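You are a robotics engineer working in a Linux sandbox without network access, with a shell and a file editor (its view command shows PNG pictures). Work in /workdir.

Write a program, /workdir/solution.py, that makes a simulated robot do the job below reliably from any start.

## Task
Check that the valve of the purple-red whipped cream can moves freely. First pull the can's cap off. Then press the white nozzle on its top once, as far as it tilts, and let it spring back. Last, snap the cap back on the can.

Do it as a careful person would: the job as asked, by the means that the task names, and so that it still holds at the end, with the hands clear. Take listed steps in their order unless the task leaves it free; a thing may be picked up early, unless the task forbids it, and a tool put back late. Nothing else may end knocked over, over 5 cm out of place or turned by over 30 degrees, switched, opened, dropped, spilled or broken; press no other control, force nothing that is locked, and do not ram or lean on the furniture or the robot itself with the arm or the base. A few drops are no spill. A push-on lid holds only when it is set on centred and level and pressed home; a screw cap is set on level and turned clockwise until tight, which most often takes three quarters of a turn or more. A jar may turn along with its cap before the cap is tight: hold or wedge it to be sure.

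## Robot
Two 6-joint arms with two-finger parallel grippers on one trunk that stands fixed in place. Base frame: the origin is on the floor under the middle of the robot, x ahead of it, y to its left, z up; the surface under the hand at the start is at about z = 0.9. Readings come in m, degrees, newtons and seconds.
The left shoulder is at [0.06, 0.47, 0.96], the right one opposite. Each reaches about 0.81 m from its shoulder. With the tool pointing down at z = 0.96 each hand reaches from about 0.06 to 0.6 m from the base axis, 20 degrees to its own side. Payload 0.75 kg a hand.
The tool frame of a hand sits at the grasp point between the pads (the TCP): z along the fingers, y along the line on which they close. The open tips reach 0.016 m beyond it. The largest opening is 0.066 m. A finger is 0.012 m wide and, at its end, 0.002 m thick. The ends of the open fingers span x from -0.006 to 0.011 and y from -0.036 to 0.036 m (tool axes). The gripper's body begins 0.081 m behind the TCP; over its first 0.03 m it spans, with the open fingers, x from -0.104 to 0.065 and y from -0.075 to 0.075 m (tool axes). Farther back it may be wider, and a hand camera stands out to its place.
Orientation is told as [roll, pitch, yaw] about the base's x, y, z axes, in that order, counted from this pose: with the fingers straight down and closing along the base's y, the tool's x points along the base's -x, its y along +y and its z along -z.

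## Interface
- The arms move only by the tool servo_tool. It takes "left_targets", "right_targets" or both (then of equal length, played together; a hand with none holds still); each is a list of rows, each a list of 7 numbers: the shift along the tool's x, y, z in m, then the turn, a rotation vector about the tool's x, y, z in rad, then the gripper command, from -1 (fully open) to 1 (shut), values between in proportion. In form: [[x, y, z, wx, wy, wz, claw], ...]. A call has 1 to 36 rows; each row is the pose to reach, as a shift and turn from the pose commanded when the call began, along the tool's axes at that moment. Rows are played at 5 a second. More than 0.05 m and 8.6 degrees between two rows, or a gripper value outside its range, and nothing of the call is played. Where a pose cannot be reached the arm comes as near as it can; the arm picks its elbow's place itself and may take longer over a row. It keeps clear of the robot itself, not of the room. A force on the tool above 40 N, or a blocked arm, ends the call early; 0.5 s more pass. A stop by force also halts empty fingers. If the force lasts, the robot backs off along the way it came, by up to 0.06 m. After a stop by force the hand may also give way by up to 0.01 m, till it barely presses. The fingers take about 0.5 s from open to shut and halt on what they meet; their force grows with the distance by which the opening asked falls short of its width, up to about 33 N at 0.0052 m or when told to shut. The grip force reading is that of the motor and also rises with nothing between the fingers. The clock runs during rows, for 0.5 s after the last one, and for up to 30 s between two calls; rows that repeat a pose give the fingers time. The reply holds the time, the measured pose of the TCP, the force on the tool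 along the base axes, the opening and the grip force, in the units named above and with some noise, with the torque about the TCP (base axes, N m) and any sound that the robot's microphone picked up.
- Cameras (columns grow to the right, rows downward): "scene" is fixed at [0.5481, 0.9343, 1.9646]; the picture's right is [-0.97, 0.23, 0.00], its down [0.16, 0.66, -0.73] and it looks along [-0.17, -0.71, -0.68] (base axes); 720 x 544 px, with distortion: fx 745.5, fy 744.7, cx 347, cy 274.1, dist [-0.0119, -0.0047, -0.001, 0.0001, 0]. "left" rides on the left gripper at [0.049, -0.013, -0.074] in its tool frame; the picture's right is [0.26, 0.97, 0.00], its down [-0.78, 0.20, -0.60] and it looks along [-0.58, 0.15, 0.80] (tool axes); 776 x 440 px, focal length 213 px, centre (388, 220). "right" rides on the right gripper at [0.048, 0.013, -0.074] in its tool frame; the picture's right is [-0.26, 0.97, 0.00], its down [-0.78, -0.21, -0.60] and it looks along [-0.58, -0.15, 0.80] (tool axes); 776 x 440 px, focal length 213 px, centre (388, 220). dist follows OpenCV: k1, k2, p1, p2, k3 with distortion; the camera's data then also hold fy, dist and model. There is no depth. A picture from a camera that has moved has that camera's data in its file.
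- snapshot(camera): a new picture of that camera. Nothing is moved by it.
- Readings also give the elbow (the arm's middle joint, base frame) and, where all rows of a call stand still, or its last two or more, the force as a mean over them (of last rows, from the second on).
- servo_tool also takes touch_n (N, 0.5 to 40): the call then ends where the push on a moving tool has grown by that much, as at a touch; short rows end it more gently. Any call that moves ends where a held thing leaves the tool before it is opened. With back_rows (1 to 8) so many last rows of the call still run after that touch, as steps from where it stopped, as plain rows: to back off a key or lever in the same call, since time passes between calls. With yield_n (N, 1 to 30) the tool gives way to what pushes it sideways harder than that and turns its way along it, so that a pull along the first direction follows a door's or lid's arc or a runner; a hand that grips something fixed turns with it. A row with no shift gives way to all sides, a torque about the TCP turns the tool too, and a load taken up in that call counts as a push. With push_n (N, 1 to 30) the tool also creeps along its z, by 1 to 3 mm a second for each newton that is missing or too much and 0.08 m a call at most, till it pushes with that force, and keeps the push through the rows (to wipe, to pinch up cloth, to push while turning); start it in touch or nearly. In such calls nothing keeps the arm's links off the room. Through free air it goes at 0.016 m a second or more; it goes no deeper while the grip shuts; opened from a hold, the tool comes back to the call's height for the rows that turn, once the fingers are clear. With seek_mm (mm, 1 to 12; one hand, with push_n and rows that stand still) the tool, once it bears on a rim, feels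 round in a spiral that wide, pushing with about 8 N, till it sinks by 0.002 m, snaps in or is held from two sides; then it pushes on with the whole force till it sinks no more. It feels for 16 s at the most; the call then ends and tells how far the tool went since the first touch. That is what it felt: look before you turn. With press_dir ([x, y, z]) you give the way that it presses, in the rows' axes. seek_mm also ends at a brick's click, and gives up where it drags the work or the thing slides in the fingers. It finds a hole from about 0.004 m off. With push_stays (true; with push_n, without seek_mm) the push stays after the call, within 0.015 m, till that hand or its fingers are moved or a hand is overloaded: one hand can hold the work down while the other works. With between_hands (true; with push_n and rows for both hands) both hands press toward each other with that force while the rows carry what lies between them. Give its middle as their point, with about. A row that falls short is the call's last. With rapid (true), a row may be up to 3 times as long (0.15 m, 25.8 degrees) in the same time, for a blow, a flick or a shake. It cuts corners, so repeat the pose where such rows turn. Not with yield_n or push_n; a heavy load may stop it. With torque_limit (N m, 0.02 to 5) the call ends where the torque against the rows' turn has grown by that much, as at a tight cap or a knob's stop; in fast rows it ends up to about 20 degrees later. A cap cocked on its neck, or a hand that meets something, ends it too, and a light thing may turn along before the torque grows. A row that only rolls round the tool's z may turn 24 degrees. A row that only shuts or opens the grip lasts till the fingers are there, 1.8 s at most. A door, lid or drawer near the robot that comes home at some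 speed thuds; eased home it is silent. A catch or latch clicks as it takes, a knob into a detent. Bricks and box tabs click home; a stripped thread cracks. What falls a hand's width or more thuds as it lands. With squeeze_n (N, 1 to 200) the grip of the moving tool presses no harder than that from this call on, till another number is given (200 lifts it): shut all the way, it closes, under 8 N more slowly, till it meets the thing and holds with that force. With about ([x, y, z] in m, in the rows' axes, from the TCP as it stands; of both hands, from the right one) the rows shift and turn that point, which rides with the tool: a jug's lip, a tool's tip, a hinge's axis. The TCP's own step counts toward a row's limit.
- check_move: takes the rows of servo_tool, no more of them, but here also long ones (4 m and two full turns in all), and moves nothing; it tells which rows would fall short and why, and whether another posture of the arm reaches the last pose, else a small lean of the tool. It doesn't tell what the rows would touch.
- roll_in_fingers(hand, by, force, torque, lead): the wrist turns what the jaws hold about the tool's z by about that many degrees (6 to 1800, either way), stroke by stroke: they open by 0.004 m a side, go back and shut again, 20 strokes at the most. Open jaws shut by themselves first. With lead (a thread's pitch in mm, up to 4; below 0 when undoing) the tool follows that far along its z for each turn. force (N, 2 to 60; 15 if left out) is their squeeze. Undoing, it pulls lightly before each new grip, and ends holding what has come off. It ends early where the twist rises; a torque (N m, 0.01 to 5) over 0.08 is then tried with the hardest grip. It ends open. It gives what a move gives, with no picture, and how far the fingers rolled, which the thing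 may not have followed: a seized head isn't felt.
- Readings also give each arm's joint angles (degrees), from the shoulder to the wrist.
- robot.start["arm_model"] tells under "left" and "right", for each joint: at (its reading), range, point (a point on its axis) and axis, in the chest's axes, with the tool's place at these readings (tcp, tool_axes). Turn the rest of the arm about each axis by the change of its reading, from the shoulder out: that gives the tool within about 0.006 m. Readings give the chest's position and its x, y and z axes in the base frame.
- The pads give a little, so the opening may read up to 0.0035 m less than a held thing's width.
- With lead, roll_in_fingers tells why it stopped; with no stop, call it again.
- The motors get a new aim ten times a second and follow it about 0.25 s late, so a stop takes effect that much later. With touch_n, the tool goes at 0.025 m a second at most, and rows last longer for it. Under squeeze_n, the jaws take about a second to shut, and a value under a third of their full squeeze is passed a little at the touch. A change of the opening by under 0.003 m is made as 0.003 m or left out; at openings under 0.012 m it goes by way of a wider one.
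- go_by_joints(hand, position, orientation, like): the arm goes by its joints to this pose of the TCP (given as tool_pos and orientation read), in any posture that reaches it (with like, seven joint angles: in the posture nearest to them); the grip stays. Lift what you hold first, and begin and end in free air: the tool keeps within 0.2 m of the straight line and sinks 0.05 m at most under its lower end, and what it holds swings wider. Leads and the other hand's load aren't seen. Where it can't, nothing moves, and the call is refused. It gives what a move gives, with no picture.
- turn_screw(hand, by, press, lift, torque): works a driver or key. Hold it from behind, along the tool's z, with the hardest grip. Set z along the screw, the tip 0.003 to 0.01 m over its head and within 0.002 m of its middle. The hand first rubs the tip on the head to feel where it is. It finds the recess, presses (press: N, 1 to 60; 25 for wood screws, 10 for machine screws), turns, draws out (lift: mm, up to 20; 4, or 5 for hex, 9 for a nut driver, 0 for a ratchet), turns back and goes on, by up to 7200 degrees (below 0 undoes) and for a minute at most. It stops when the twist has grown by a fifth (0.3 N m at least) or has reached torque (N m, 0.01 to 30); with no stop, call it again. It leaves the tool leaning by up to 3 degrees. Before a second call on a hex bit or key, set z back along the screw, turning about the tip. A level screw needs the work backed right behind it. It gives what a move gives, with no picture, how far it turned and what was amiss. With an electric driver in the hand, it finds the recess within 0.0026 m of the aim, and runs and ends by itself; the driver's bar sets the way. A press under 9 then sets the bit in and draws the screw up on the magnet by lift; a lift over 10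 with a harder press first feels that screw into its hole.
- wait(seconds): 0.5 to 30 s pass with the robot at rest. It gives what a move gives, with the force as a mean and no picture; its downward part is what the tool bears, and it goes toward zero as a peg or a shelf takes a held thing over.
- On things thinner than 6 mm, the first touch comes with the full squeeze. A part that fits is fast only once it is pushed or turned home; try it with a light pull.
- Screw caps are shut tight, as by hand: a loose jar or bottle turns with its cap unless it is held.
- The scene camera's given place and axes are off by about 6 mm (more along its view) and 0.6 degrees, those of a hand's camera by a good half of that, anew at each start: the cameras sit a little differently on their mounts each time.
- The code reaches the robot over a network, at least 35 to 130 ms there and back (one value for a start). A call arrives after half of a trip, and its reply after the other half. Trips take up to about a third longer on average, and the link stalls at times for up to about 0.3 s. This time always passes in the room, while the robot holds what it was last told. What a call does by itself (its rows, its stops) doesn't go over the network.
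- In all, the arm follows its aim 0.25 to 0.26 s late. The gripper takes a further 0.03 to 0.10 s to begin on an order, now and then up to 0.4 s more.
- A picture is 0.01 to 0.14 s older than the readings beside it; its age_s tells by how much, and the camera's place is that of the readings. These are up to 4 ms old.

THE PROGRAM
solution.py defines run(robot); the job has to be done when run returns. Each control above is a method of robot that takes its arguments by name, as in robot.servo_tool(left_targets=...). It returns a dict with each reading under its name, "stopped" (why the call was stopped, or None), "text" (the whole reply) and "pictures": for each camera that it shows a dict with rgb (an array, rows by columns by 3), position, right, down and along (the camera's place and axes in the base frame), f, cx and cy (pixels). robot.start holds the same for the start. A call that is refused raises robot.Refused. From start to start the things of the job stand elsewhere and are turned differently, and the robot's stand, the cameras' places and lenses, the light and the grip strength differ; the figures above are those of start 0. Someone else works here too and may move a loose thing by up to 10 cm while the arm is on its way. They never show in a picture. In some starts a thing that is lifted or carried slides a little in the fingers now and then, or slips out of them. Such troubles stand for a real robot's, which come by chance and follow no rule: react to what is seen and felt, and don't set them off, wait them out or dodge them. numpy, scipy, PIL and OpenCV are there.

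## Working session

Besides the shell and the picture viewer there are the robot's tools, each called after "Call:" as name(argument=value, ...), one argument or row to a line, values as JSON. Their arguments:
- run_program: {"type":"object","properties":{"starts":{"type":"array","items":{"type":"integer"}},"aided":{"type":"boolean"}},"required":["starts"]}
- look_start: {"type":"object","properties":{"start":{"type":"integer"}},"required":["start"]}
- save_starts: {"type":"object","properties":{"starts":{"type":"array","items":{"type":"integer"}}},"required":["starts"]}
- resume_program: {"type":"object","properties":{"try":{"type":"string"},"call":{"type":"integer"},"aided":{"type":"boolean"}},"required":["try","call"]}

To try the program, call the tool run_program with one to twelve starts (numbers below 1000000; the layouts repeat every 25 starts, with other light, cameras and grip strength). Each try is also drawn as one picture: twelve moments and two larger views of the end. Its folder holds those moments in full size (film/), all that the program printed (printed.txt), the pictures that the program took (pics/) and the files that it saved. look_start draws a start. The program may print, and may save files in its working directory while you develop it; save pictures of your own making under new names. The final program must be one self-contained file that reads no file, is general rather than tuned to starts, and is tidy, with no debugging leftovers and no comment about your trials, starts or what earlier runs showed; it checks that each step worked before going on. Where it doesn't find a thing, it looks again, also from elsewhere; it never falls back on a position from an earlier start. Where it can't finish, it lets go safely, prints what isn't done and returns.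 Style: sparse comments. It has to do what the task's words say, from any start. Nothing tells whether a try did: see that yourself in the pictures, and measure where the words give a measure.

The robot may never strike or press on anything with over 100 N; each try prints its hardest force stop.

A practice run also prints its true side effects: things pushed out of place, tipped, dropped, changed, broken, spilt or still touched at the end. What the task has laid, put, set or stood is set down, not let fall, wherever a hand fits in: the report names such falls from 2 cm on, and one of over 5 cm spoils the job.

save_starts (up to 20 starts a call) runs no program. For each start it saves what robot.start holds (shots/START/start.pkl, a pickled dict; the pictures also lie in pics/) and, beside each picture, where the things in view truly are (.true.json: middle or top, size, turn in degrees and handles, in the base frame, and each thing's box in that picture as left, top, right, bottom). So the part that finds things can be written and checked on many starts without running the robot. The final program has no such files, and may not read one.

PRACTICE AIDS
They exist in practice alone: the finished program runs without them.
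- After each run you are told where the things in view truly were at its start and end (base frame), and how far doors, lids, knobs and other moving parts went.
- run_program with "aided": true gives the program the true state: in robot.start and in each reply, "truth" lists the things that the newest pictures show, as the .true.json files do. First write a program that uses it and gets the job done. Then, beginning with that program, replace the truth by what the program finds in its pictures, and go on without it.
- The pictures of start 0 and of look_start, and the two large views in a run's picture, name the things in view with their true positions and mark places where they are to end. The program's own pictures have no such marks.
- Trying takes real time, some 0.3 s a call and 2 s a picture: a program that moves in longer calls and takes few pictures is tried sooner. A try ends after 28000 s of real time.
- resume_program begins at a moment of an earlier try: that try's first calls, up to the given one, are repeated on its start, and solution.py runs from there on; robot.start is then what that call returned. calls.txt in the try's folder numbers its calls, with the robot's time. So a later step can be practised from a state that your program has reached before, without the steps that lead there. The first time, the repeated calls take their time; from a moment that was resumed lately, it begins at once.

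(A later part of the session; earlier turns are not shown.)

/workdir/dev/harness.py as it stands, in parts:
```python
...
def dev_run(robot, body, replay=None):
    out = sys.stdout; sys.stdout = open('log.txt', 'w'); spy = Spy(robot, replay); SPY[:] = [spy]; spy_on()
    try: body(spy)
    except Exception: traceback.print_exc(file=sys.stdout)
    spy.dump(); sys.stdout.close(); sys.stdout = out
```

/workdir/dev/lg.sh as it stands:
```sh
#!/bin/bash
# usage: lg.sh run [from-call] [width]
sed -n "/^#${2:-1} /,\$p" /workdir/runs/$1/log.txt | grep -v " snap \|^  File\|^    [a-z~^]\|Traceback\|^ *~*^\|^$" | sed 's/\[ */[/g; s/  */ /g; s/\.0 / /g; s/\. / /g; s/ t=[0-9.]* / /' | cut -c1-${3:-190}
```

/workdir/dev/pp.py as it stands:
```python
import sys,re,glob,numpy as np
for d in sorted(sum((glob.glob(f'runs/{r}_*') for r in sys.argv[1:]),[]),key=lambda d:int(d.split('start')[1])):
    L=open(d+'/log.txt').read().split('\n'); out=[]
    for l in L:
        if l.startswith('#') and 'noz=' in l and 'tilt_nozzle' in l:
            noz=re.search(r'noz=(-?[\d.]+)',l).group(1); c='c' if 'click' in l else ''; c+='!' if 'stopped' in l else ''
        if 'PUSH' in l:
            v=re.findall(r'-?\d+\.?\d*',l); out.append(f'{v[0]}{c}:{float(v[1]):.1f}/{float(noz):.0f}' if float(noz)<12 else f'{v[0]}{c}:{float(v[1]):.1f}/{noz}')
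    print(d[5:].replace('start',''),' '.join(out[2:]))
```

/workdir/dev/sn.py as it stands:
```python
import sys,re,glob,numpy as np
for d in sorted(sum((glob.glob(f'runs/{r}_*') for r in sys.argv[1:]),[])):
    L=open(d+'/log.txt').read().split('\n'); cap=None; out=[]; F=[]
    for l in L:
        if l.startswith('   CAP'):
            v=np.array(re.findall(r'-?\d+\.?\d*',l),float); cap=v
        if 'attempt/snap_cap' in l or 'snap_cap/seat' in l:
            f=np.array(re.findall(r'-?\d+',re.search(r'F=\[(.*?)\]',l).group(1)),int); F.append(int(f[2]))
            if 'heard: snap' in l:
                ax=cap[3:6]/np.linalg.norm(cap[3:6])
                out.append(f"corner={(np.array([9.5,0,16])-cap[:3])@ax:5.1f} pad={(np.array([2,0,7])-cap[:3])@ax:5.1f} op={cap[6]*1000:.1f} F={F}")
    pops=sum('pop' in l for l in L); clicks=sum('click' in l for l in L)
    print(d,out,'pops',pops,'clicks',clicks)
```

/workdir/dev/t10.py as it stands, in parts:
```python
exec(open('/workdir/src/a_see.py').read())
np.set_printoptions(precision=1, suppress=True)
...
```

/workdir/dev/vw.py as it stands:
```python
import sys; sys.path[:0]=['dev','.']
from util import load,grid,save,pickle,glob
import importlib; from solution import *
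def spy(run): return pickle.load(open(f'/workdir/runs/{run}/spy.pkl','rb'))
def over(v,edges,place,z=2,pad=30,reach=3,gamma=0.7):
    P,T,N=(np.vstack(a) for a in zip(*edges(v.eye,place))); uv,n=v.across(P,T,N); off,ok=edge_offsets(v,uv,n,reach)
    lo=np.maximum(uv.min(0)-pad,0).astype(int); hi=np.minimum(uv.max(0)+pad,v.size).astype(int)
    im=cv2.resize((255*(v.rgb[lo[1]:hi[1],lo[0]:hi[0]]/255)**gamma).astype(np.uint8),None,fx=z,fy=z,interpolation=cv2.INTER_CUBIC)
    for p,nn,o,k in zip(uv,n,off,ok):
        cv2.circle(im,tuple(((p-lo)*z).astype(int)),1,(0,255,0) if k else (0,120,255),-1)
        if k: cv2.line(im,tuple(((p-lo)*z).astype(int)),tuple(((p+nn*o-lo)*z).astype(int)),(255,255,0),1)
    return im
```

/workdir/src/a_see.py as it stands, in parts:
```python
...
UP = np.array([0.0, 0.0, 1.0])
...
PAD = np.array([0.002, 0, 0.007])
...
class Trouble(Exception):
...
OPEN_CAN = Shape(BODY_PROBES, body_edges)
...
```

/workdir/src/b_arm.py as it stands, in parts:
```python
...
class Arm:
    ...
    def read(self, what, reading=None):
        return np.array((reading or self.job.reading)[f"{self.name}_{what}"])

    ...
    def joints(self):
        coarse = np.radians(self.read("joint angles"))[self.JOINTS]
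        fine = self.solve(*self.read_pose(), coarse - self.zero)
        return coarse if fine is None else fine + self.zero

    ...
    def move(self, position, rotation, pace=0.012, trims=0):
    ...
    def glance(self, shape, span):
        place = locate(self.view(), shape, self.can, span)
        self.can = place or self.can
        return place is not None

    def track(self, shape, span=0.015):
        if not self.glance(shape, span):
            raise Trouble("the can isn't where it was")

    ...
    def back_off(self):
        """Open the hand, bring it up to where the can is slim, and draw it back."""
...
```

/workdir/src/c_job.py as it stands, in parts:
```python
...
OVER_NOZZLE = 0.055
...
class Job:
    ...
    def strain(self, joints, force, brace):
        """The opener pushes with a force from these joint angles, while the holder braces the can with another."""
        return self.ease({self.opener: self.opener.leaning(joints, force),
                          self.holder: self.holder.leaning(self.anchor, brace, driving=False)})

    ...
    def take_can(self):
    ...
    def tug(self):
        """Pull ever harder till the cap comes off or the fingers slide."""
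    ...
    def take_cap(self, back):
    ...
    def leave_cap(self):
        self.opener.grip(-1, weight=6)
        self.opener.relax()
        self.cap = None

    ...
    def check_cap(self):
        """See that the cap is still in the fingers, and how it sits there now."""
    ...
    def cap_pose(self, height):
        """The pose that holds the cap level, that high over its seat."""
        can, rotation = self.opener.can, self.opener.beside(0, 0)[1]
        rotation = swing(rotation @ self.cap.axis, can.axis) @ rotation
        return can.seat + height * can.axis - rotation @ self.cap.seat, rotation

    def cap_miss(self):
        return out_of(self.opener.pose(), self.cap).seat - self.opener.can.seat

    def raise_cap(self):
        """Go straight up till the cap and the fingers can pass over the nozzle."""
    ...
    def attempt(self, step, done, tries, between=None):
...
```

Call:
run_program(
  starts=[7,11,13,15,17,19,21,24],
  aided=true,
)

```text
start 7: the program ran to its end; ended at 122 s after 112 calls; force stops 0; side effects: none; picture: runs/024_start7/film.png
truly, at the start (base frame, m): whipped cream can middle [0.379, -0.115, 0.984], turned -12.0 degrees; can cap middle [0.379, -0.115, 1.088], turned -12.0 degrees; measuring jug middle [0.375, 0.69, 0.972], turned -80.0 degrees; kitchen scale tare button middle [0.498, 0.599, 0.919], slid to -0.0 (shut 0.0, open 0.002); kitchen scale middle [0.58, 0.66, 0.909], turned -86.0 degrees; stemless glass middle [0.67, 0.44, 0.96], turned -92.0 degrees
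truly, at the end (base frame, m): whipped cream can middle [0.376, -0.116, 0.984], turned -13.0 degrees; can cap middle [0.376, -0.116, 1.088], turned -23.0 degrees; banana slice middle [0.685, -0.148, 0.937], turned 74.0 degrees; banana slice middle [0.697, -0.119, 0.934], turned -38.0 degrees; banana slice middle [0.717, -0.098, 0.931], turned -120.0 degrees
truly, parts that move: kitchen scale tare button slides from 0 (shut) to 2 (open) mm: -0 at the start, -0 to -0 on the way, -0 at the end; cream nozzle turns from 0 (shut) to 14 (open) degrees: -0 at the start, -0 to 14 on the way, 0 at the end; valve stem turns from -14 (shut) to 14 (open) degrees: 0 at the start, -1.2 to 1.4 on the way, 0 at the end

start 11: the program ran to its end; ended at 108 s after 91 calls; force stops 0; side effects: none; picture: runs/024_start11/film.png
truly, at the start (base frame, m): whipped cream can middle [0.384, -0.029, 0.984], turned 55.0 degrees; can cap middle [0.384, -0.029, 1.088], turned 55.0 degrees; measuring jug middle [0.425, 0.74, 0.972], turned -80.0 degrees; kitchen scale tare button middle [0.548, 0.649, 0.919], slid to -0.0 (shut 0.0, open 0.002)
truly, at the end (base frame, m): whipped cream can middle [0.386, -0.031, 0.984], turned 55.0 degrees; can cap middle [0.386, -0.031, 1.088], turned 53.0 degrees; banana slice middle [0.735, -0.098, 0.937], turned 74.0 degrees
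truly, parts that move: kitchen scale tare button slides from 0 (shut) to 2 (open) mm: -0 at the start, -0 to -0 on the way, -0 at the end; cream nozzle turns from 0 (shut) to 14 (open) degrees: -0 at the start, -0 to 14 on the way, -0 at the end; valve stem turns from -14 (shut) to 14 (open) degrees: -0 at the start, -0.2 to 3.3 on the way, 0 at the end

start 13: the program ran to its end; ended at 116 s after 107 calls; force stops 0; side effects: none; picture: runs/024_start13/film.png
truly, at the start (base frame, m): whipped cream can middle [0.42, -0.001, 0.984], turned 59.0 degrees; can cap middle [0.42, -0.001, 1.088], turned 59.0 degrees; stand mixer beater middle [0.67, -0.66, 1.031], turned to 0.0 degrees (shut 0.0, open 180.0); mixer bowl middle [0.67, -0.678, 1.016], turned -90.0 degrees
truly, at the end (base frame, m): whipped cream can middle [0.421, -0.002, 0.984], turned 59.0 degrees; can cap middle [0.421, -0.002, 1.088], turned 58.0 degrees; banana slice middle [0.751, -0.159, 0.936], turned 159.0 degrees; glass of banana pudding middle [0.765, -0.077, 0.98], turned -92.0 degrees; embossed plate middle [0.752, -0.224, 0.929], turned -78.0 degrees; banana slice middle [0.78, -0.154, 0.94], turned -10.0 degrees
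truly, parts that move: stand mixer beater turns from 0 (shut) to 180 (open) degrees: 0 at the start, 0 to 0 on the way, 0 at the end; cream nozzle turns from 0 (shut) to 14 (open) degrees: 0 at the start, 0 to 14 on the way, 0 at the end; valve stem turns from -14 (shut) to 14 (open) degrees: 0 at the start, -1.4 to 1.9 on the way, 0 at the end

start 15: the program ran to its end; ended at 94 s after 82 calls; force stops 0; side effects: none; picture: runs/024_start15/film.png
truly, at the start (base frame, m): whipped cream can middle [0.393, 0.061, 0.984], turned 26.0 degrees; can cap middle [0.393, 0.061, 1.088], turned 26.0 degrees; stand mixer beater middle [0.62, -0.56, 1.031], turned to 0.0 degrees (shut 0.0, open 180.0); mixer bowl middle [0.62, -0.578, 1.016], turned -90.0 degrees; stand mixer head middle [0.701, -0.56, 1.186], turned to -0.0 degrees (shut 0.0, open 50.0)
truly, at the end (base frame, m): whipped cream can middle [0.393, 0.061, 0.984], turned 26.0 degrees; can cap middle [0.393, 0.061, 1.088], turned 20.0 degrees; banana slice middle [0.635, -0.148, 0.937], turned 74.0 degrees; banana slice middle [0.647, -0.119, 0.934], turned -38.0 degrees; banana slice middle [0.667, -0.098, 0.931], turned -120.0 degrees; banana slice middle [0.666, -0.146, 0.931], turned 46.0 degrees; banana slice middle [0.666, -0.176, 0.939], turned -150.0 degrees; banana slice middle [0.701, -0.059, 0.936], turned 159.0 degrees; vanilla wafer middle [0.717, 0.01, 1.005], turned -92.0 degrees; glass of banana pudding middle [0.715, 0.023, 0.98], turned -92.0 degrees; embossed plate middle [0.702, -0.124, 0.929], turned -78.0 degrees; banana slice middle [0.697, -0.171, 0.932], turned 129.0 degrees; banana slice middle [0.718, -0.118, 0.939], turned 99.0 degrees; banana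 slice middle [0.726, -0.084, 0.932], turned 74.0 degrees; banana slice middle [0.73, -0.054, 0.94], turned -10.0 degrees; banana slice middle [0.728, -0.116, 0.94], turned -81.0 degrees
truly, parts that move: stand mixer beater turns from 0 (shut) to 180 (open) degrees: 0 at the start, 0 to 0 on the way, 0 at the end; stand mixer head turns from 0 (shut) to 50 (open) degrees: -0 at the start, -0 to -0 on the way, -0 at the end; cream nozzle turns from 0 (shut) to 14 (open) degrees: -0 at the start, -0 to 14 on the way, -0 at the end; valve stem turns from -14 (shut) to 14 (open) degrees: 0 at the start, -1 to 1.4 on the way, 0 at the end

start 17: the program ran to its end; ended at 128 s after 103 calls; force stops 0; side effects: none; picture: runs/024_start17/film.png
truly, at the start (base frame, m): whipped cream can middle [0.598, 0.012, 0.984], turned -92.0 degrees; can cap middle [0.598, 0.012, 1.088], turned -92.0 degrees
truly, at the end (base frame, m): whipped cream can middle [0.6, 0.013, 0.984], turned -91.0 degrees; valve stem middle [0.6, 0.013, 1.068], turned to 0.0 degrees (shut -14.0, open 14.0); can cap middle [0.6, 0.013, 1.088], turned -93.0 degrees; banana slice middle [0.835, 0.002, 0.937], turned 74.0 degrees; banana slice middle [0.866, -0.026, 0.939], turned -150.0 degrees; banana slice middle [0.847, 0.031, 0.934], turned -38.0 degrees; banana slice middle [0.866, 0.004, 0.931], turned 46.0 degrees; banana slice middle [0.867, 0.052, 0.931], turned -120.0 degrees; banana slice middle [0.897, -0.021, 0.932], turned 129.0 degrees; embossed plate middle [0.902, 0.026, 0.929], turned -78.0 degrees; stand mixer beater middle [0.82, -0.41, 1.031], turned to 0.0 degrees (shut 0.0, open 180.0); banana slice middle [0.927, -0.03, 0.934], turned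 -65.0 degrees; mixer bowl middle [0.82, -0.428, 1.016], turned -90.0 degrees; banana slice middle [0.928, 0.002, 0.946], turned -93.0 degrees; banana slice middle [0.926, 0.0, 0.939], turned -176.0 degrees; banana slice middle [0.925, 0.0, 0.931], turned 101.0 degrees
truly, parts that move: cream nozzle turns from 0 (shut) to 14 (open) degrees: 0 at the start, 0 to 14 on the way, 0 at the end; valve stem turns from -14 (shut) to 14 (open) degrees: 0 at the start, 0 to 4.4 on the way, 0 at the end; stand mixer beater turns from 0 (shut) to 180 (open) degrees: 0 at the start, 0 to 0 on the way, 0 at the end

start 19: the program ran to its end; ended at 442 s after 359 calls; force stops 0; side effects: none; picture: runs/024_start19/film.png
truly, at the start (base frame, m): whipped cream can middle [0.422, 0.001, 0.984], turned 31.0 degrees; can cap middle [0.422, 0.001, 1.088], turned 31.0 degrees; stemless glass middle [0.62, 0.59, 0.96], turned -92.0 degrees; measuring jug middle [0.325, 0.84, 0.972], turned -80.0 degrees
truly, at the end (base frame, m): whipped cream can middle [0.424, -0.004, 0.984], turned 28.0 degrees; can cap middle [0.424, -0.004, 1.088], turned 18.0 degrees; banana slice middle [0.635, 0.002, 0.937], turned 74.0 degrees; banana slice middle [0.647, 0.031, 0.934], turned -38.0 degrees; banana slice middle [0.666, -0.026, 0.939], turned -150.0 degrees; banana slice middle [0.667, 0.052, 0.931], turned -120.0 degrees; banana slice middle [0.666, 0.004, 0.931], turned 46.0 degrees; banana slice middle [0.697, -0.021, 0.932], turned 129.0 degrees; vanilla wafer middle [0.717, 0.16, 1.005], turned -92.0 degrees; vanilla wafer middle [0.713, 0.189, 1.009], turned -114.0 degrees; banana slice middle [0.701, 0.091, 0.936], turned 159.0 degrees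; glass of banana pudding middle [0.715, 0.173, 0.98], turned -92.0 degrees; embossed plate middle [0.702, 0.026, 0.929], turned -78.0 degrees; stand mixer beater middle [0.62, -0.41, 1.031], turned to 0.0 degrees (shut 0.0, open 180.0); banana slice middle [0.727, -0.03, 0.934], turned -65.0 degrees; banana slice middle [0.718, 0.032, 0.939], turned 99.0 degrees
truly, parts that move: stand mixer beater turns from 0 (shut) to 180 (open) degrees: 0 at the start, 0 to 0 on the way, 0 at the end; cream nozzle turns from 0 (shut) to 14 (open) degrees: -0 at the start, -0 to 14 on the way, 0 at the end; valve stem turns from -14 (shut) to 14 (open) degrees: 0 at the start, -1 to 1.7 on the way, -0 at the end

start 21: the program ran to its end; ended at 140 s after 121 calls; force stops 0; side effects: none; picture: runs/024_start21/film.png
truly, at the start (base frame, m): whipped cream can middle [0.358, -0.022, 0.984], turned -6.0 degrees; can cap middle [0.358, -0.022, 1.088], turned -6.0 degrees; stand mixer beater middle [0.67, -0.61, 1.031], turned to 0.0 degrees (shut 0.0, open 180.0); mixer bowl middle [0.67, -0.628, 1.016], turned -90.0 degrees
truly, at the end (base frame, m): whipped cream can middle [0.357, -0.022, 0.984], turned -5.0 degrees; can cap middle [0.357, -0.022, 1.088], turned -15.0 degrees; banana slice middle [0.685, -0.198, 0.937], turned 74.0 degrees; banana slice middle [0.697, -0.169, 0.934], turned -38.0 degrees
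truly, parts that move: stand mixer beater turns from 0 (shut) to 180 (open) degrees: 0 at the start, 0 to 0 on the way, 0 at the end; cream nozzle turns from 0 (shut) to 14 (open) degrees: 0 at the start, 0 to 14 on the way, -0 at the end; valve stem turns from -14 (shut) to 14 (open) degrees: -0 at the start, -2.2 to 0.6 on the way, 0 at the end

start 24: the program ran to its end; ended at 108 s after 89 calls; force stops 0; side effects: none; picture: runs/024_start24/film.png
truly, at the start (base frame, m): whipped cream can middle [0.351, -0.084, 0.984], turned -158.0 degrees; can cap middle [0.351, -0.084, 1.088], turned -158.0 degrees; measuring jug middle [0.375, 0.74, 0.972], turned -80.0 degrees; kitchen scale tare button middle [0.498, 0.649, 0.919], slid to -0.0 (shut 0.0, open 0.002); stemless glass middle [0.67, 0.49, 0.96], turned -92.0 degrees; kitchen scale middle [0.58, 0.71, 0.909], turned -86.0 degrees
truly, at the end (base frame, m): whipped cream can middle [0.351, -0.085, 0.984], turned -157.0 degrees; can cap middle [0.351, -0.085, 1.088], turned -158.0 degrees; banana slice middle [0.685, -0.098, 0.937], turned 74.0 degrees
truly, parts that move: kitchen scale tare button slides from 0 (shut) to 2 (open) mm: -0 at the start, -0 to -0 on the way, -0 at the end; cream nozzle turns from 0 (shut) to 14 (open) degrees: -0 at the start, -0 to 14 on the way, 0 at the end; valve stem turns from -14 (shut) to 14 (open) degrees: 0 at the start, -0.9 to 2.5 on the way, -0 at the end
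```

```bash
cd /workdir && python3 dev/sm.py 024 | cut -c1-260; python3 dev/sn.py 024; python3 dev/pp.py 024; grep -h drift runs/024_*/log.txt | grep -o "drift=.*" | sort -t= -k2 -n | tail -5
```

```text
   7 grips=[64.7, 34.3, 33.0] tug=8 click=[6] steps=12 Fmax=30 push=5 op=32.7 miss=[2.  0.3] heard=[pop, click, snap] slid=[0 0]
  11 grips=[64.6, 33.0] tug=1 click=[3] steps=7 Fmax=28 push=3 op=32.3 miss=[2.5 2.1 0.9] heard=[pop, click, snap] slid=[2 0]
  13 grips=[64.8, 33.2] tug=2 click=[5] steps=11 Fmax=31 push=3 op=33.2 miss=[2.6 1.2 1.5 0.9] heard=[pop, click, snap] slid=[1 1]
  15 grips=[64.9, 33.7] tug=3 click=[3] steps=7 Fmax=20 push=3 op=32.6 miss=[1.4 0.6] heard=[pop, click, snap] slid=[3 0]
  17 grips=[65.0, 34.3] tug=3 click=[3] steps=8 Fmax=25 push=3 op=34.3 miss=[1.2 1.3 0.9] heard=[pop, click, snap] slid=[1 1] SHIFT
  19 grips=[64.8, 33.8, 33.7, 33.3, 64.6, 33.0, 33.0, 33.2, 64.6, 33.3, 33.0, 33.0, 64.6, 33.3, 33.3] tug=61 click=[4] steps=9 Fmax=24 push=3 op=32.1 miss=[1.5 0.4] heard=[pop, click, snap] slid=[2 1 4]
           NOTE uncap Trouble("the cap doesn't come off")
           NOTE uncap Trouble("the cap doesn't come off")
           NOTE uncap Trouble("the cap doesn't come off")
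  21 grips=[64.9, 34.3] tug=2 click=[4] steps=10 Fmax=32 push=15 op=33.2 miss=[0.8 0.2 3.  0.7 2.1 1.4 0.4] heard=[pop, click, snap] slid=[0 0 4 1 2 0]
           NOTE snap_cap Trouble("the cap doesn't snap on")
           NOTE snap_cap Trouble("the cap doesn't snap on")
  24 grips=[64.8, 34.2] tug=2 click=[2] steps=9 Fmax=25 push=4 op=34.2 miss=[1.4 1.1 0.3] heard=[pop, click, snap] slid=[1 1]
runs/024_start11 ['corner=  7.1 pad= 18.3 op=32.3 F=[7, 12, 13]'] pops 1 clicks 1
runs/024_start13 ['corner=  3.4 pad= 14.6 op=33.2 F=[0, 10, 11]'] pops 1 clicks 1
runs/024_start15 ['corner=  7.6 pad= 19.1 op=32.6 F=[3, 16, 22]'] pops 1 clicks 1
runs/024_start17 ['corner=  5.3 pad= 16.0 op=34.3 F=[7, 11, 15]'] pops 1 clicks 1
runs/024_start19 ['corner= 10.0 pad= 21.5 op=32.0 F=[-2, 11, 14]'] pops 1 clicks 1
runs/024_start21 ['corner=  1.5 pad= 12.7 op=33.2 F=[6, 14, 17, 24, 25, 35, -3, 12, 12, 14, 18, 25, 6, 20, 21]'] pops 1 clicks 1
runs/024_start24 ['corner=  5.1 pad= 16.3 op=34.2 F=[3, 13, 22, 25]'] pops 1 clicks 1
runs/024_start7 ['corner=  5.1 pad= 16.7 op=32.7 F=[4, 17, 18, 21, 30]'] pops 1 clicks 1
024_7 6:3.6/4 8:5.0/6 10:5.7/7 12:6.1/8 14c:7.7/10 16:8.2/12 18:8.8/12.7 20:9.5/14.0 22:9.4/14.0 24:9.6/14.0
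024_11 6:4.7/7 8c:6.4/10 10:8.4/13.4 12:8.8/14.0 14:8.8/14.0
024_13 6:2.6/4 8:3.7/5 10:4.6/7 12c:5.8/8 14:6.9/10 16:8.2/12 18:9.2/13.4 20:9.5/14.0 22:9.6/14.0
024_15 6:4.5/8 8c:6.6/11 10:8.3/13.9 12:8.5/14.0 14:8.7/14.0
024_17 6:3.9/6 8c:5.6/9 10:7.6/12.8 12:8.3/14.0 14:8.3/14.0 16:8.3/14.0
024_19 6:4.1/5 8:5.7/7 10c:7.0/11 12:7.9/12.9 14:8.6/14.0 16:8.7/14.0 18:8.5/14.0
024_21 6:4.0/5 8:5.1/7 10c:6.2/9 12:6.9/11 14:8.0/12.4 16:9.2/14.0 18:9.2/14.0 20:9.0/14.0
024_24 6c:5.2/9 8:6.4/11 10:7.6/13.6 12:8.8/14.0 14:9.3/14.0 16:9.4/14.0 18:9.5/14.0
drift=17.4
drift=17.4
drift=17.5
drift=17.6
drift=24.4
```

```bash
cd /workdir && dev/lg.sh 024_start19 1 170 | grep -v "move miss\|loc \|zero " | grep -n "tug\|grip \|NOTE\|PLAN" | sed 's/noz=.*0 //' | head -90
```

```text
5: PLAN turn=30 holder=right cost=0.1 side=1 shift=False askew=2 [0 52.5 0 ] [0 52.5 0 ] [0.1 -52 42 ] [0 -52 38.]
15:#21 grip_can/grip r p=[425.5 -7.1 1022.1] F=[-1 -1 -1] op=64.8 can=[422 1 984]/0/31 cap=[422 1 1088]/0/31 
24:#34 take_cap/grip l p=[419.3 0.9 1090.5] F=[0 0 -1] op=33.8 can=[422 1 984]/0/31 cap=[422 1 1088]/0/31 
25:#36 pull_cap/tug l p=[419.2 0.9 1090.8] F=[0 0 -14] op=33.8 can=[422 1 984]/0/31 cap=[422 1 1088]/0/31 
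26:#37 pull_cap/tug l p=[419.3 0.7 1091.1] F=[-3 5 -19] op=33.8 can=[422 1 984]/0/31 cap=[422 1 1088]/0/31 
27:#38 pull_cap/tug l p=[420.2 -0.3 1093.9] F=[4 -6 -17] op=32.6 can=[422 0 984]/0/31 cap=[422 0 1088]/0/27 
28:#39 pull_cap/tug l p=[420.6 -1 1097.8] F=[4 -5 -21] op=32 can=[422 0 984]/0/31 cap=[422 0 1088]/0/25 
30:#41 leave_cap/grip l p=[420.5 -1 1097.7] F=[0 2 -2] op=65.6 can=[422 0 984]/0/31 cap=[422 0 1088]/0/25 
36:#49 take_cap/grip l p=[418.3 1.6 1087.8] F=[4 -7 1] op=33.7 can=[422 0 984]/0/31 cap=[422 0 1088]/0/25 
37:#51 pull_cap/tug l p=[418.1 1.7 1088 ] F=[5 -6 -10] op=33.7 can=[422 0 984]/0/31 cap=[422 0 1088]/0/25 
38:#52 pull_cap/tug l p=[418.2 1.8 1088.3] F=[5 -7 -14] op=33.5 can=[422 0 984]/0/31 cap=[422 1 1088]/0/25 
39:#53 pull_cap/tug l p=[418.1 1.7 1088.8] F=[8 -11 -14] op=33.3 can=[422 0 984]/0/31 cap=[422 0 1088]/0/24 
40:#54 pull_cap/tug l p=[418 1.7 1089.5] F=[6 -6 -21] op=33.2 can=[422 0 984]/0/31 cap=[422 0 1088]/0/23 
41:#55 pull_cap/tug l p=[418.2 1.5 1090.5] F=[5 -7 -23] op=33 can=[422 0 984]/0/31 cap=[422 0 1088]/0/22 
42:#56 pull_cap/tug l p=[418.4 0.9 1092.7] F=[5 -6 -28] op=32.6 can=[422 0 984]/0/31 cap=[422 0 1088]/0/21 
44:#58 leave_cap/grip l p=[418.4 1 1093.1] F=[0 1 -1] op=66 can=[422 0 984]/0/31 cap=[422 0 1088]/0/21 
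52:#69 take_cap/grip l p=[418.4 1 1087.6] F=[2 -2 1] op=33.3 can=[421 0 984]/0/31 cap=[421 0 1088]/0/21 
53:#71 pull_cap/tug l p=[418.3 1.1 1087.8] F=[3 -4 -12] op=33.3 can=[422 0 984]/0/31 cap=[422 0 1088]/0/21 
54:#72 pull_cap/tug l p=[418 1.3 1088 ] F=[0 1 -20] op=33.3 can=[422 0 984]/0/31 cap=[422 0 1088]/0/21 
55:#73 pull_cap/tug l p=[417.9 1.2 1088.2] F=[9 -11 -13] op=33.3 can=[421 0 984]/0/31 cap=[421 0 1088]/0/21 
56:#74 pull_cap/tug l p=[418.1 1.2 1088.9] F=[-4 6 -28] op=33.3 can=[422 0 984]/0/31 cap=[422 0 1088]/0/21 
57:#75 pull_cap/tug l p=[418.3 0.8 1090.1] F=[3 -3 -25] op=33 can=[422 0 984]/0/31 cap=[422 0 1088]/0/21 
58:#76 pull_cap/tug l p=[418.9 0.4 1092.8] F=[5 -5 -27] op=32.5 can=[422 0 984]/0/31 cap=[422 0 1088]/0/21 
60:#78 leave_cap/grip l p=[418.8 0.5 1093.3] F=[0 2 -2] op=66 can=[422 0 984]/0/31 cap=[421 0 1088]/0/21 
62: NOTE uncap Trouble("the cap doesn't come off")
65:#82 back_off/grip r p=[424.7 -8 1021.6] F=[2 1 -2] op=66 can=[422 0 984]/0/31 cap=[422 0 1088]/0/21 
72: PLAN turn=30 holder=right cost=0.1 side=1 shift=False askew=2 [0 52.6 0 ] [0 52.6 0 ] [0.1 -52 42 ] [0 -52 38.]
85:#108 grip_can/grip r p=[427.9 -7.1 1025.5] F=[2 0 2] op=64.6 can=[423 -1 984]/0/30 cap=[424 -1 1088]/0/20 
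94:#121 take_cap/grip l p=[419.2 -0.3 1088.8] F=[-3 8 -2] op=33 can=[423 -1 984]/0/30 cap=[423 -1 1088]/0/20 
95:#123 pull_cap/tug l p=[418.5 -0 1089.4] F=[5 -4 -6] op=33 can=[423 -1 984]/0/30 cap=[422 -1 1088]/0/20 
96:#124 pull_cap/tug l p=[418.4 -0 1089.6] F=[-5 7 -18] op=33 can=[423 -1 984]/0/30 cap=[422 -1 1088]/0/20 
97:#125 pull_cap/tug l p=[418.7 -0.2 1090.6] F=[3 -2 -13] op=33 can=[423 -1 984]/0/29 cap=[423 -1 1088]/0/20 
98:#126 pull_cap/tug l p=[419.4 -0.8 1093.1] F=[-2 2 -27] op=32.5 can=[423 -2 984]/0/30 cap=[423 -2 1088]/0/20 
99:#127 pull_cap/tug l p=[420.3 -1.4 1095.2] F=[5 -3 -26] op=32.1 can=[424 -2 984]/0/29 cap=[424 -2 1088]/0/20 
100:#128 pull_cap/tug l p=[421.1 -2.2 1097.7] F=[13 -16 -21] op=31.6 can=[424 -3 984]/0/29 cap=[425 -3 1088]/0/20 
102:#130 leave_cap/grip l p=[420.7 -1.8 1097.6] F=[0 2 -2] op=65.6 can=[424 -2 984]/0/29 cap=[424 -2 1088]/0/20 
108:#138 take_cap/grip l p=[420.6 -0.8 1089.4] F=[-4 6 0] op=33 can=[424 -2 984]/0/29 cap=[424 -2 1088]/0/20 
109:#140 pull_cap/tug l p=[420.7 -0.6 1090.1] F=[1 0 -8] op=33 can=[424 -2 984]/0/29 cap=[424 -2 1088]/0/20 
110:#141 pull_cap/tug l p=[420.7 -0.6 1090.5] F=[-7 8 -21] op=32.8 can=[424 -2 984]/0/29 cap=[424 -2 1088]/0/20 
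111:#142 pull_cap/tug l p=[420.9 -1.1 1091.8] F=[-6 8 -22] op=32.6 can=[424 -2 984]/0/29 cap=[425 -2 1088]/0/20 
112:#143 pull_cap/tug l p=[421.7 -1.8 1095.1] F=[-2 2 -25] op=32.1 can=[425 -3 984]/0/29 cap=[425 -3 1088]/0/20 
113:#144 pull_cap/tug l p=[421.8 -1.9 1096.2] F=[0 2 -28] op=32 can=[425 -3 984]/0/29 cap=[425 -3 1088]/0/19 
114:#145 pull_cap/tug l p=[422.4 -2.7 1098.9] F=[2 -2 -27] op=31.5 can=[425 -3 984]/1/29 cap=[426 -4 1088]/1/20 
116:#147 leave_cap/grip l p=[421.9 -2.9 1099 ] F=[3 -6 4] op=66 can=[424 -3 984]/0/29 cap=[424 -3 1088]/0/20 
122:#155 take_cap/grip l p=[420.4 -0.5 1087.9] F=[0 -1 1] op=33.2 can=[424 -3 984]/0/29 cap=[424 -3 1088]/0/20 
123:#157 pull_cap/tug l p=[420 0.1 1088.3] F=[4 -7 -10] op=33.2 can=[424 -3 984]/0/29 cap=[424 -2 1088]/0/20 
124:#158 pull_cap/tug l p=[420 0.1 1088.5] F=[-4 5 -22] op=33.2 can=[424 -3 984]/0/29 cap=[424 -2 1088]/0/20 
125:#159 pull_cap/tug l p=[420.2 -0.2 1089.2] F=[-6 5 -27] op=33 can=[424 -3 984]/0/29 cap=[424 -2 1088]/0/20 
126:#160 pull_cap/tug l p=[420.3 -0.1 1090.3] F=[-1 1 -28] op=33 can=[424 -3 984]/0/29 cap=[425 -3 1088]/0/20 
127:#161 pull_cap/tug l p=[421.2 -1.2 1093.1] F=[2 -4 -24] op=32.5 can=[425 -3 984]/0/29 cap=[425 -3 1088]/0/19 
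128:#162 pull_cap/tug l p=[422.4 -2.4 1097.5] F=[9 -14 -20] op=32 can=[425 -3 984]/1/29 cap=[426 -4 1088]/1/19 
130:#164 leave_cap/grip l p=[421.4 -1.8 1097.5] F=[-1 2 -1] op=65.6 can=[425 -3 984]/0/29 cap=[425 -3 1088]/0/19 
132: NOTE uncap Trouble("the cap doesn't come off")
135:#168 back_off/grip r p=[429.3 -8.9 1023.6] F=[-2 0 1] op=66 can=[425 -3 984]/0/29 cap=[425 -3 1088]/0/19 
142: PLAN turn=27 holder=right cost=0.1 side=1 shift=False askew=-1 [0 52.3 0 ] [0 52.3 0 ] [0.1 -52 42 ] [0 -52 38.]
153:#192 grip_can/grip r p=[426.8 -10.5 1020.5] F=[2 2 -1] op=64.6 can=[424 -2 984]/0/29 cap=[424 -2 1088]/0/19 
158:#200 take_cap/grip l p=[420 -1.9 1086.8] F=[3 -3 0] op=33.3 can=[424 -3 984]/0/29 cap=[424 -3 1088]/0/19 
159:#202 pull_cap/tug l p=[419.9 -1.8 1087 ] F=[3 -4 -13] op=33.3 can=[424 -3 984]/0/29 cap=[424 -3 1088]/0/19 
160:#203 pull_cap/tug l p=[419.8 -1.8 1087.1] F=[-3 3 -24] op=33.3 can=[424 -3 984]/0/29 cap=[423 -3 1088]/0/20 
161:#204 pull_cap/tug l p=[420.1 -1.7 1087.8] F=[-4 4 -28] op=33.3 can=[424 -3 984]/0/29 cap=[424 -3 1088]/0/19 
162:#205 pull_cap/tug l p=[420.5 -2 1090.3] F=[-2 3 -28] op=33 can=[424 -3 984]/0/29 cap=[424 -3 1088]/0/19 
163:#206 pull_cap/tug l p=[421.5 -2.9 1092.2] F=[4 -4 -24] op=32.6 can=[424 -3 984]/0/29 cap=[425 -4 1088]/0/19 
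164:#207 pull_cap/tug l p=[422 -3.8 1096.3] F=[8 -11 -22] op=32 can=[425 -4 984]/1/29 cap=[425 -4 1088]/1/19 
166:#209 leave_cap/grip l p=[421.6 -4 1096.8] F=[4 -6 4] op=66 can=[424 -3 984]/0/29 cap=[424 -3 1088]/0/19 
176:#223 take_cap/grip l p=[420 -1.8 1089.2] F=[0 2 0] op=33 can=[424 -3 984]/0/29 cap=[424 -3 1088]/0/19 
177:#225 pull_cap/tug l p=[420 -1.7 1089.4] F=[-4 3 -15] op=33 can=[424 -3 984]/0/29 cap=[424 -3 1088]/0/19 
178:#226 pull_cap/tug l p=[420.1 -1.7 1089.6] F=[4 -6 -12] op=33 can=[424 -3 984]/0/29 cap=[424 -3 1088]/0/19 
179:#227 pull_cap/tug l p=[420.2 -2 1090.4] F=[-1 1 -22] op=33 can=[424 -4 984]/0/28 cap=[424 -4 1088]/0/19 
180:#228 pull_cap/tug l p=[420.5 -2.2 1091.5] F=[-4 5 -26] op=32.6 can=[424 -4 984]/0/28 cap=[424 -4 1088]/0/19 
181:#229 pull_cap/tug l p=[420.6 -2.3 1092.5] F=[3 -3 -24] op=32.5 can=[424 -4 984]/0/29 cap=[424 -4 1088]/0/20 
182:#230 pull_cap/tug l p=[421.7 -3.4 1096.9] F=[3 -5 -27] op=32 can=[425 -4 984]/1/28 cap=[425 -5 1088]/1/20 
184:#232 leave_cap/grip l p=[421 -3.7 1096.6] F=[4 -6 4] op=65.8 can=[424 -4 984]/0/28 cap=[424 -4 1088]/0/20 
189:#239 take_cap/grip l p=[420.2 -2.4 1088.8] F=[-6 8 -2] op=33 can=[424 -4 984]/0/28 cap=[424 -4 1088]/0/20 
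190:#241 pull_cap/tug l p=[420.1 -2.3 1089.1] F=[-6 8 -14] op=33 can=[424 -4 984]/0/28 cap=[424 -4 1088]/0/20 
191:#242 pull_cap/tug l p=[420 -2.2 1089.4] F=[0 -2 -9] op=33 can=[424 -4 984]/0/28 cap=[424 -4 1088]/0/20 
192:#243 pull_cap/tug l p=[420.3 -2.6 1090.1] F=[4 -5 -11] op=33 can=[424 -3 984]/0/28 cap=[424 -4 1088]/0/20 
193:#244 pull_cap/tug l p=[420.4 -2.6 1091.3] F=[-4 4 -29] op=32.6 can=[424 -4 984]/0/28 cap=[424 -4 1088]/0/19 
194:#245 pull_cap/tug l p=[421.2 -3.1 1093.7] F=[1 0 -24] op=32.5 can=[424 -4 984]/0/28 cap=[425 -4 1088]/0/20 
195:#246 pull_cap/tug l p=[421.9 -3.7 1096.2] F=[4 -7 -24] op=32 can=[425 -4 984]/0/28 cap=[425 -5 1088]/0/19 
197:#248 leave_cap/grip l p=[421.6 -3.8 1096.5] F=[4 -6 4] op=66 can=[424 -4 984]/0/28 cap=[424 -4 1088]/0/20 
199: NOTE uncap Trouble("the cap doesn't come off")
202:#252 back_off/grip r p=[426.9 -12.1 1018.1] F=[1 2 -2] op=66 can=[424 -4 984]/0/28 cap=[424 -4 1088]/0/20 
209: PLAN turn=27 holder=right cost=0.1 side=1 shift=False askew=-1 [0 52.2 0 ] [0 52.2 0 ] [0.1 -52.1 42 ] [0 -52.1 38 ]
221:#277 grip_can/grip r p=[427.7 -11.7 1020.6] F=[1 3 -1] op=64.6 can=[424 -4 984]/0/28 cap=[424 -4 1088]/0/20 
227:#286 take_cap/grip l p=[420.5 -3.8 1088.1] F=[1 -1 1] op=33.3 can=[424 -4 984]/0/28 cap=[424 -5 1088]/0/20 
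228:#288 pull_cap/tug l p=[420.4 -3.6 1088.2] F=[-1 1 -16] op=33.3 can=[424 -4 984]/0/28 cap=[424 -4 1088]/0/20 
229:#289 pull_cap/tug l p=[420.6 -3.4 1088.4] F=[-5 6 -23] op=33.3 can=[424 -4 984]/0/28 cap=[424 -4 1088]/0/20 
230:#290 pull_cap/tug l p=[420.4 -3.2 1089.1] F=[-2 5 -24] op=33.2 can=[424 -4 984]/0/28 cap=[424 -4 1088]/0/20 
231:#291 pull_cap/tug l p=[421 -3.8 1090.9] F=[2 -2 -22] op=32.8 can=[424 -4 984]/0/28 cap=[425 -5 1088]/0/20 
232:#292 pull_cap/tug l p=[421.6 -4.3 1094.5] F=[1 -1 -24] op=32.3 can=[424 -4 984]/1/28 cap=[425 -5 1088]/1/20 
```

```bash
cd /workdir && dev/lg.sh 024_start21 68 170 | grep -v "move miss\|loc \|zero " | sed 's/noz=[^ ]* //' | head -70; dev/lg.sh 023_start19 20 170 | grep  "tug\|grip \|NOTE\|PLAN"; grep  drift runs/024_*/log.txt | sed 's/log.txt: *zero//; s/\[.*drift=//' | awk '{k=$1" "$2; if($3>m[k])m[k]=$3} END{for(k in m) print k, m[k]}' | sort
```

```text
 CAP [13.5 -0.7 15.9] [-42.6 0.1 -38.3] 0.0343
#69 snap_cap/move r p=[359.7 -26.9 1104 ] F=[12 16 6] op=34.3 can=[358 -21 984]/0/-5 cap=[357 -21 1110]/1/-6 
 MISS [-0.6 0.5 22.5]
#71 snap_cap/move r p=[358.2 -26 1085.1] F=[0 1 6] op=34.3 can=[358 -21 984]/0/-5 cap=[356 -21 1091]/0/-6 
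#72 snap_cap/move r p=[360.3 -26.2 1088.1] F=[1 1 -7] op=34.3 can=[358 -21 984]/0/-5 cap=[358 -21 1095]/0/-6 
#73 snap_cap/move r p=[359.7 -27.2 1086.8] F=[10 17 6] op=34.3 can=[358 -21 984]/0/-5 cap=[357 -22 1093]/0/-6 
 MISS [0.2 -0.1 5.2]
#75 attempt/snap_cap r p=[359 -30 1080.9] F=[4 3 6] op=34.3 can=[358 -21 984]/0/-5 cap=[357 -25 1087]/1/-6 
#76 attempt/snap_cap r p=[359 -30.3 1080.7] F=[2 4 14] op=34.3 can=[358 -21 984]/0/-5 cap=[356 -25 1087]/1/-7 
#77 attempt/snap_cap r p=[358.4 -31.2 1079.9] F=[2 3 17] op=34.2 can=[358 -21 984]/0/-5 cap=[355 -27 1086]/6/-9 
#78 attempt/snap_cap r p=[357.9 -31.8 1078 ] F=[4 6 24] op=34 can=[358 -21 984]/0/-5 cap=[354 -29 1084]/11/-11 
#79 attempt/snap_cap r p=[357.4 -32.4 1076.5] F=[0 1 25] op=33.7 can=[357 -21 984]/0/-6 cap=[354 -29 1084]/14/-15 
#80 attempt/snap_cap r p=[357.3 -32.8 1075.8] F=[4 7 35] op=33.5 can=[357 -21 984]/0/-6 cap=[354 -29 1084]/14/-17 
#81 raise_cap/move r p=[358 -33.9 1131.7] F=[-9 -13 -7] op=33.2 can=[357 -21 984]/0/-6 cap=[354 -28 1137]/11/-18 
 CAP [10.3 -0.2 19 ] [-32.3 -1.3 -47.3] 0.0332
#83 snap_cap/move r p=[364.5 -27.8 1139.3] F=[-11 -18 -13] op=33.2 can=[357 -21 984]/0/-6 cap=[360 -21 1143]/1/-16 
#84 snap_cap/move r p=[363.7 -28.5 1135.4] F=[-4 -9 -4] op=33.2 can=[357 -21 984]/0/-6 cap=[359 -21 1139]/1/-16 
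 CAP [10.2 0.5 18.6] [-31.2 -0.9 -48 ] 0.0332
#86 snap_cap/move r p=[362.5 -25.7 1105.2] F=[13 20 9] op=33.2 can=[357 -21 984]/0/-6 cap=[358 -19 1109]/1/-16 
 MISS [0 3 21.2]
#88 snap_cap/move r p=[361.6 -28.2 1089.4] F=[11 19 8] op=33.2 can=[357 -21 984]/0/-6 cap=[358 -21 1093]/2/-16 
#89 snap_cap/move r p=[362.3 -28.8 1089.4] F=[-1 0 4] op=33.2 can=[357 -21 984]/0/-6 cap=[358 -22 1093]/2/-16 
 MISS [0 -0.7 5.1]
#91 attempt/snap_cap r p=[361.4 -30.1 1087.2] F=[-5 -7 -3] op=33.2 can=[357 -21 984]/0/-6 cap=[358 -23 1090]/2/-16 
#92 attempt/snap_cap r p=[361.7 -30.4 1085.8] F=[0 1 12] op=33.2 can=[357 -21 984]/0/-6 cap=[358 -23 1089]/3/-16 
#93 attempt/snap_cap r p=[361.6 -30.3 1084.1] F=[-5 -6 12] op=33.2 can=[357 -21 984]/0/-6 cap=[357 -24 1087]/0/-16 
#94 attempt/snap_cap r p=[361.5 -30.5 1084.2] F=[-7 -9 14] op=33.2 can=[357 -21 984]/0/-6 cap=[357 -24 1087]/0/-16 
#95 attempt/snap_cap r p=[361.5 -31.2 1083.3] F=[-8 -11 18] op=33.2 can=[357 -21 984]/0/-6 cap=[357 -26 1086]/3/-16 
#96 attempt/snap_cap r p=[360.9 -31.7 1082.5] F=[-5 -9 25] op=33.2 can=[357 -21 984]/0/-6 cap=[356 -27 1086]/6/-16 
#97 raise_cap/move r p=[361.9 -32.8 1139.4] F=[-12 -18 -13] op=33.2 can=[357 -21 984]/0/-6 cap=[356 -28 1143]/6/-16 
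 CAP [8.3 -0.1 18.3] [-23.3 -3.1 -52.3] 0.0332
#99 snap_cap/move r p=[363.5 -24.1 1138.3] F=[-13 -22 -16] op=33.2 can=[357 -21 984]/0/-6 cap=[358 -19 1141]/2/-15 
#100 snap_cap/move r p=[363.5 -25.2 1142.3] F=[-2 -3 -8] op=33.2 can=[357 -21 984]/0/-6 cap=[358 -20 1145]/2/-15 
 CAP [8.3 -0.2 18.2] [-22.8 -3.3 -52.5] 0.0332
#102 snap_cap/move r p=[361.8 -24.7 1109.3] F=[16 24 12] op=33.2 can=[357 -21 984]/0/-6 cap=[356 -19 1112]/2/-15 
 MISS [-0.7 2 24.7]
#104 snap_cap/move r p=[363.4 -27.3 1089.6] F=[14 23 10] op=33.2 can=[357 -21 984]/0/-6 cap=[358 -22 1092]/2/-15 
#105 snap_cap/move r p=[363.1 -27.3 1089.9] F=[11 16 5] op=33.2 can=[357 -21 984]/0/-6 cap=[358 -22 1093]/2/-15 
#106 snap_cap/move r p=[362.6 -27.8 1090.1] F=[4 6 -4] op=33.2 can=[357 -21 984]/0/-6 cap=[357 -22 1093]/2/-15 
 MISS [-0.2 -1.4 5.6]
#108 snap_cap/move r p=[363 -25.5 1088.4] F=[-11 -20 -11] op=33.2 can=[357 -21 984]/0/-6 cap=[358 -20 1091]/2/-15 
#109 snap_cap/move r p=[362.4 -26.3 1088.1] F=[15 21 8] op=33.2 can=[357 -21 984]/0/-6 cap=[357 -21 1091]/2/-15 
 MISS [-0.4 0.2 3.6]
#111 attempt/snap_cap r p=[362.4 -26.6 1086.8] F=[5 5 6] op=33.2 can=[357 -21 984]/0/-6 cap=[357 -21 1089]/2/-15 
#112 attempt/snap_cap r p=[362.4 -26.7 1085.8] F=[8 11 20] op=33.2 can=[357 -21 984]/0/-6 cap=[357 -21 1088]/2/-15 
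#113 attempt/snap_cap r p=[362.5 -26.2 1085.3] F=[5 6 21] op=33.2 can=[357 -21 984]/0/-6 cap=[357 -21 1088]/2/-15 ['heard: snap'] 
#114 grip/relax r p=[362.1 -26.4 1085.4] F=[-9 -13 -10] op=33.2 can=[357 -22 984]/0/-6 cap=[357 -21 1088]/2/-15 
#115 leave_cap/grip r p=[361.7 -27.1 1084.8] F=[0 0 2] op=66 can=[357 -21 984]/0/-6 cap=[357 -21 1088]/0/-15 
#116 leave_cap/relax r p=[361.4 -27.6 1084.7] F=[0 -1 -4] op=66 can=[357 -21 984]/0/-6 cap=[357 -21 1088]/0/-15 
#117 back_off/move r p=[287.5 -134.9 1088 ] F=[10 14 8] op=66 can=[357 -21 984]/0/-6 cap=[357 -21 1088]/0/-15 
#118 grip/relax l p=[353.4 -16.3 1026.3] F=[2 0 1] op=64.9 can=[357 -21 984]/0/-5 cap=[357 -21 1088]/0/-15 
#119 back_off/grip l p=[353.3 -16.4 1026.3] F=[2 -1 0] op=66 can=[357 -21 984]/0/-5 cap=[357 -21 1088]/0/-15 
#120 back_off/move l p=[352.8 -15.2 1065.5] F=[0 0 -10] op=66 can=[357 -22 984]/0/-5 cap=[357 -22 1088]/0/-15 
#121 back_off/move l p=[289.9 88.1 1071.5] F=[8 -12 -3] op=66 can=[357 -22 984]/0/-5 cap=[357 -22 1088]/0/-15 
#24 grip_can/grip r p=[422.5 -8.4 1020.3] F=[-1 -1 0] op=64.9 can=[421 2 984]/0/31 cap=[421 2 1088]/0/31 
#34 pull_cap/grip l p=[416.5 4 1082.1] F=[-2 2 0] op=35 can=[421 2 984]/0/31 cap=[421 2 1088]/0/31 
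#36 pull_cap/tug l p=[416.4 4.7 1100.4] F=[2 -2 -6] op=34.7 can=[421 2 984]/0/32 cap=[421 2 1106]/2/31 ['heard: pop'] 
#161 back_off/grip l p=[414.4 6.6 1082.6] F=[-6 6 -6] op=65.6 can=[421 2 984]/0/31 cap=[421 2 1088]/0/20 noz=-0.0,-0 
#164 back_off/grip r p=[422 -8.2 1020.1] F=[0 -1 -1] op=66 can=[421 2 984]/0/31 cap=[421 2 1088]/0/20 noz=-0.0,-0 
runs/024_start11/ l 1.1
runs/024_start11/ r 17.5
runs/024_start13/ l 1.6
runs/024_start13/ r 24.4
runs/024_start15/ l 2.3
runs/024_start15/ r 3.8
runs/024_start17/ l 1.5
runs/024_start17/ r 3.8
runs/024_start19/ l 1.4
runs/024_start19/ r 1.9
runs/024_start21/ l 3.4
runs/024_start21/ r 0.4
runs/024_start24/ l 2.4
runs/024_start24/ r 13.0
runs/024_start7/ l 1.7
runs/024_start7/ r 2.9
```

```bash
cd /workdir && cat > dev/ed.py <<'E'
def sub(path, old, new):
    s=open(path).read(); assert s.count(old)==1,(path,old,s.count(old)); open(path,'w').write(s.replace(old,new))
def between(path, a, b, new):
    s=open(path).read(); i=s.index(a); j=s.index(b,i) if b else len(s); open(path,'w').write(s[:i]+new+s[j:])
A='/workdir/src/a_see.py'; B='/workdir/src/b_arm.py'; C='/workdir/src/c_job.py'
E
python3 - <<'E'
exec(open('/workdir/dev/ed.py').read())
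between(C,'    def snap_cap(self):','    def attempt(','''    def lower_cap(self, heights):
        """Bring the cap down these steps, looking after each, till it is about to sit centred on its seat."""
        opener = self.opener
        for height in (*heights, 0.001, 0.001, 0.001, 0.001):
            width = opener.read("opening")
            opener.move(*self.cap_pose(height), pace=0.008, trims=2 if height < 0.01 else 0)
            if abs(opener.read("opening") - width) > 0.0004:
                self.check_cap()
            opener.track(OPEN_CAN, 0.012)
            miss = self.cap_miss()
            print("   MISS", miss * 1000)
            if np.linalg.norm(miss[:2]) < 0.001 and miss[2] < 0.0025:
                return

    def push_home(self):
        opener = self.opener
        for force in (3, 8, 13, 18, 23, 27, 31):
            stopped = not self.strain(opener.joints(), -force * opener.can.axis, -10 * UP)
            if self.capped or stopped:
                return
            opener.glance(OPEN_CAN, 0.007)
            print("   MISS", self.cap_miss() * 1000)
            if np.linalg.norm(self.cap_miss()[:2]) > 0.0027:
                return

    def snap_cap(self):
        opener = self.opener
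        if self.cap is None:
            self.take_cap(0.04)
        self.raise_cap()
        opener.move(*self.cap_pose(OVER_NOZZLE), trims=1)
        self.check_cap()
        self.lower_cap((0.02, 0.004))
        self.push_home()
        if self.capped:
            self.leave_cap()
            opener.back_off()
        if not self.capped:
            raise Trouble("the cap doesn't snap on")

''')
E
cat > dev/x2.py <<'E'
def inhand(job):
    c=job.cap; print('   HELD corner=%.1f pad=%.1f ahead=%.1f side=%.1f op=%.1f grip=%.1f' % ((np.array([.0095,0,.016])-c.seat)@c.axis*1000, (PAD-c.seat)@c.axis*1000, (PAD-c.seat)@np.cross([0,1,0],c.axis)*1000, c.seat[1]*1000, job.opener.read('opening')*1000, job.opener.read('grip_force')))
def body(robot):
    global CAP_GRIP
    job = Job(robot); job.take_can(); back=0.04
    for g in (0.012, 0.009, 0.006, 0.009, 0.012):
        CAP_GRIP = g; print('   TRY', g)
        job.take_cap(back); back=0; inhand(job)
        if job.capped: job.tug()
        if not job.capped:
            job.check_cap(); job.lower_cap((0.004,)); job.leave_cap(); CAP_GRIP = 0.014
            for _ in range(3):
                if job.capped: break
                job.take_cap(0); inhand(job); job.push_home()
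                if not job.capped: job.lower_cap((0.006,)); job.push_home()
                job.leave_cap()
        else: job.leave_cap()
def run(robot): dev_run(robot, body)
E
./mk.sh x2
```

```text
(no output)
```

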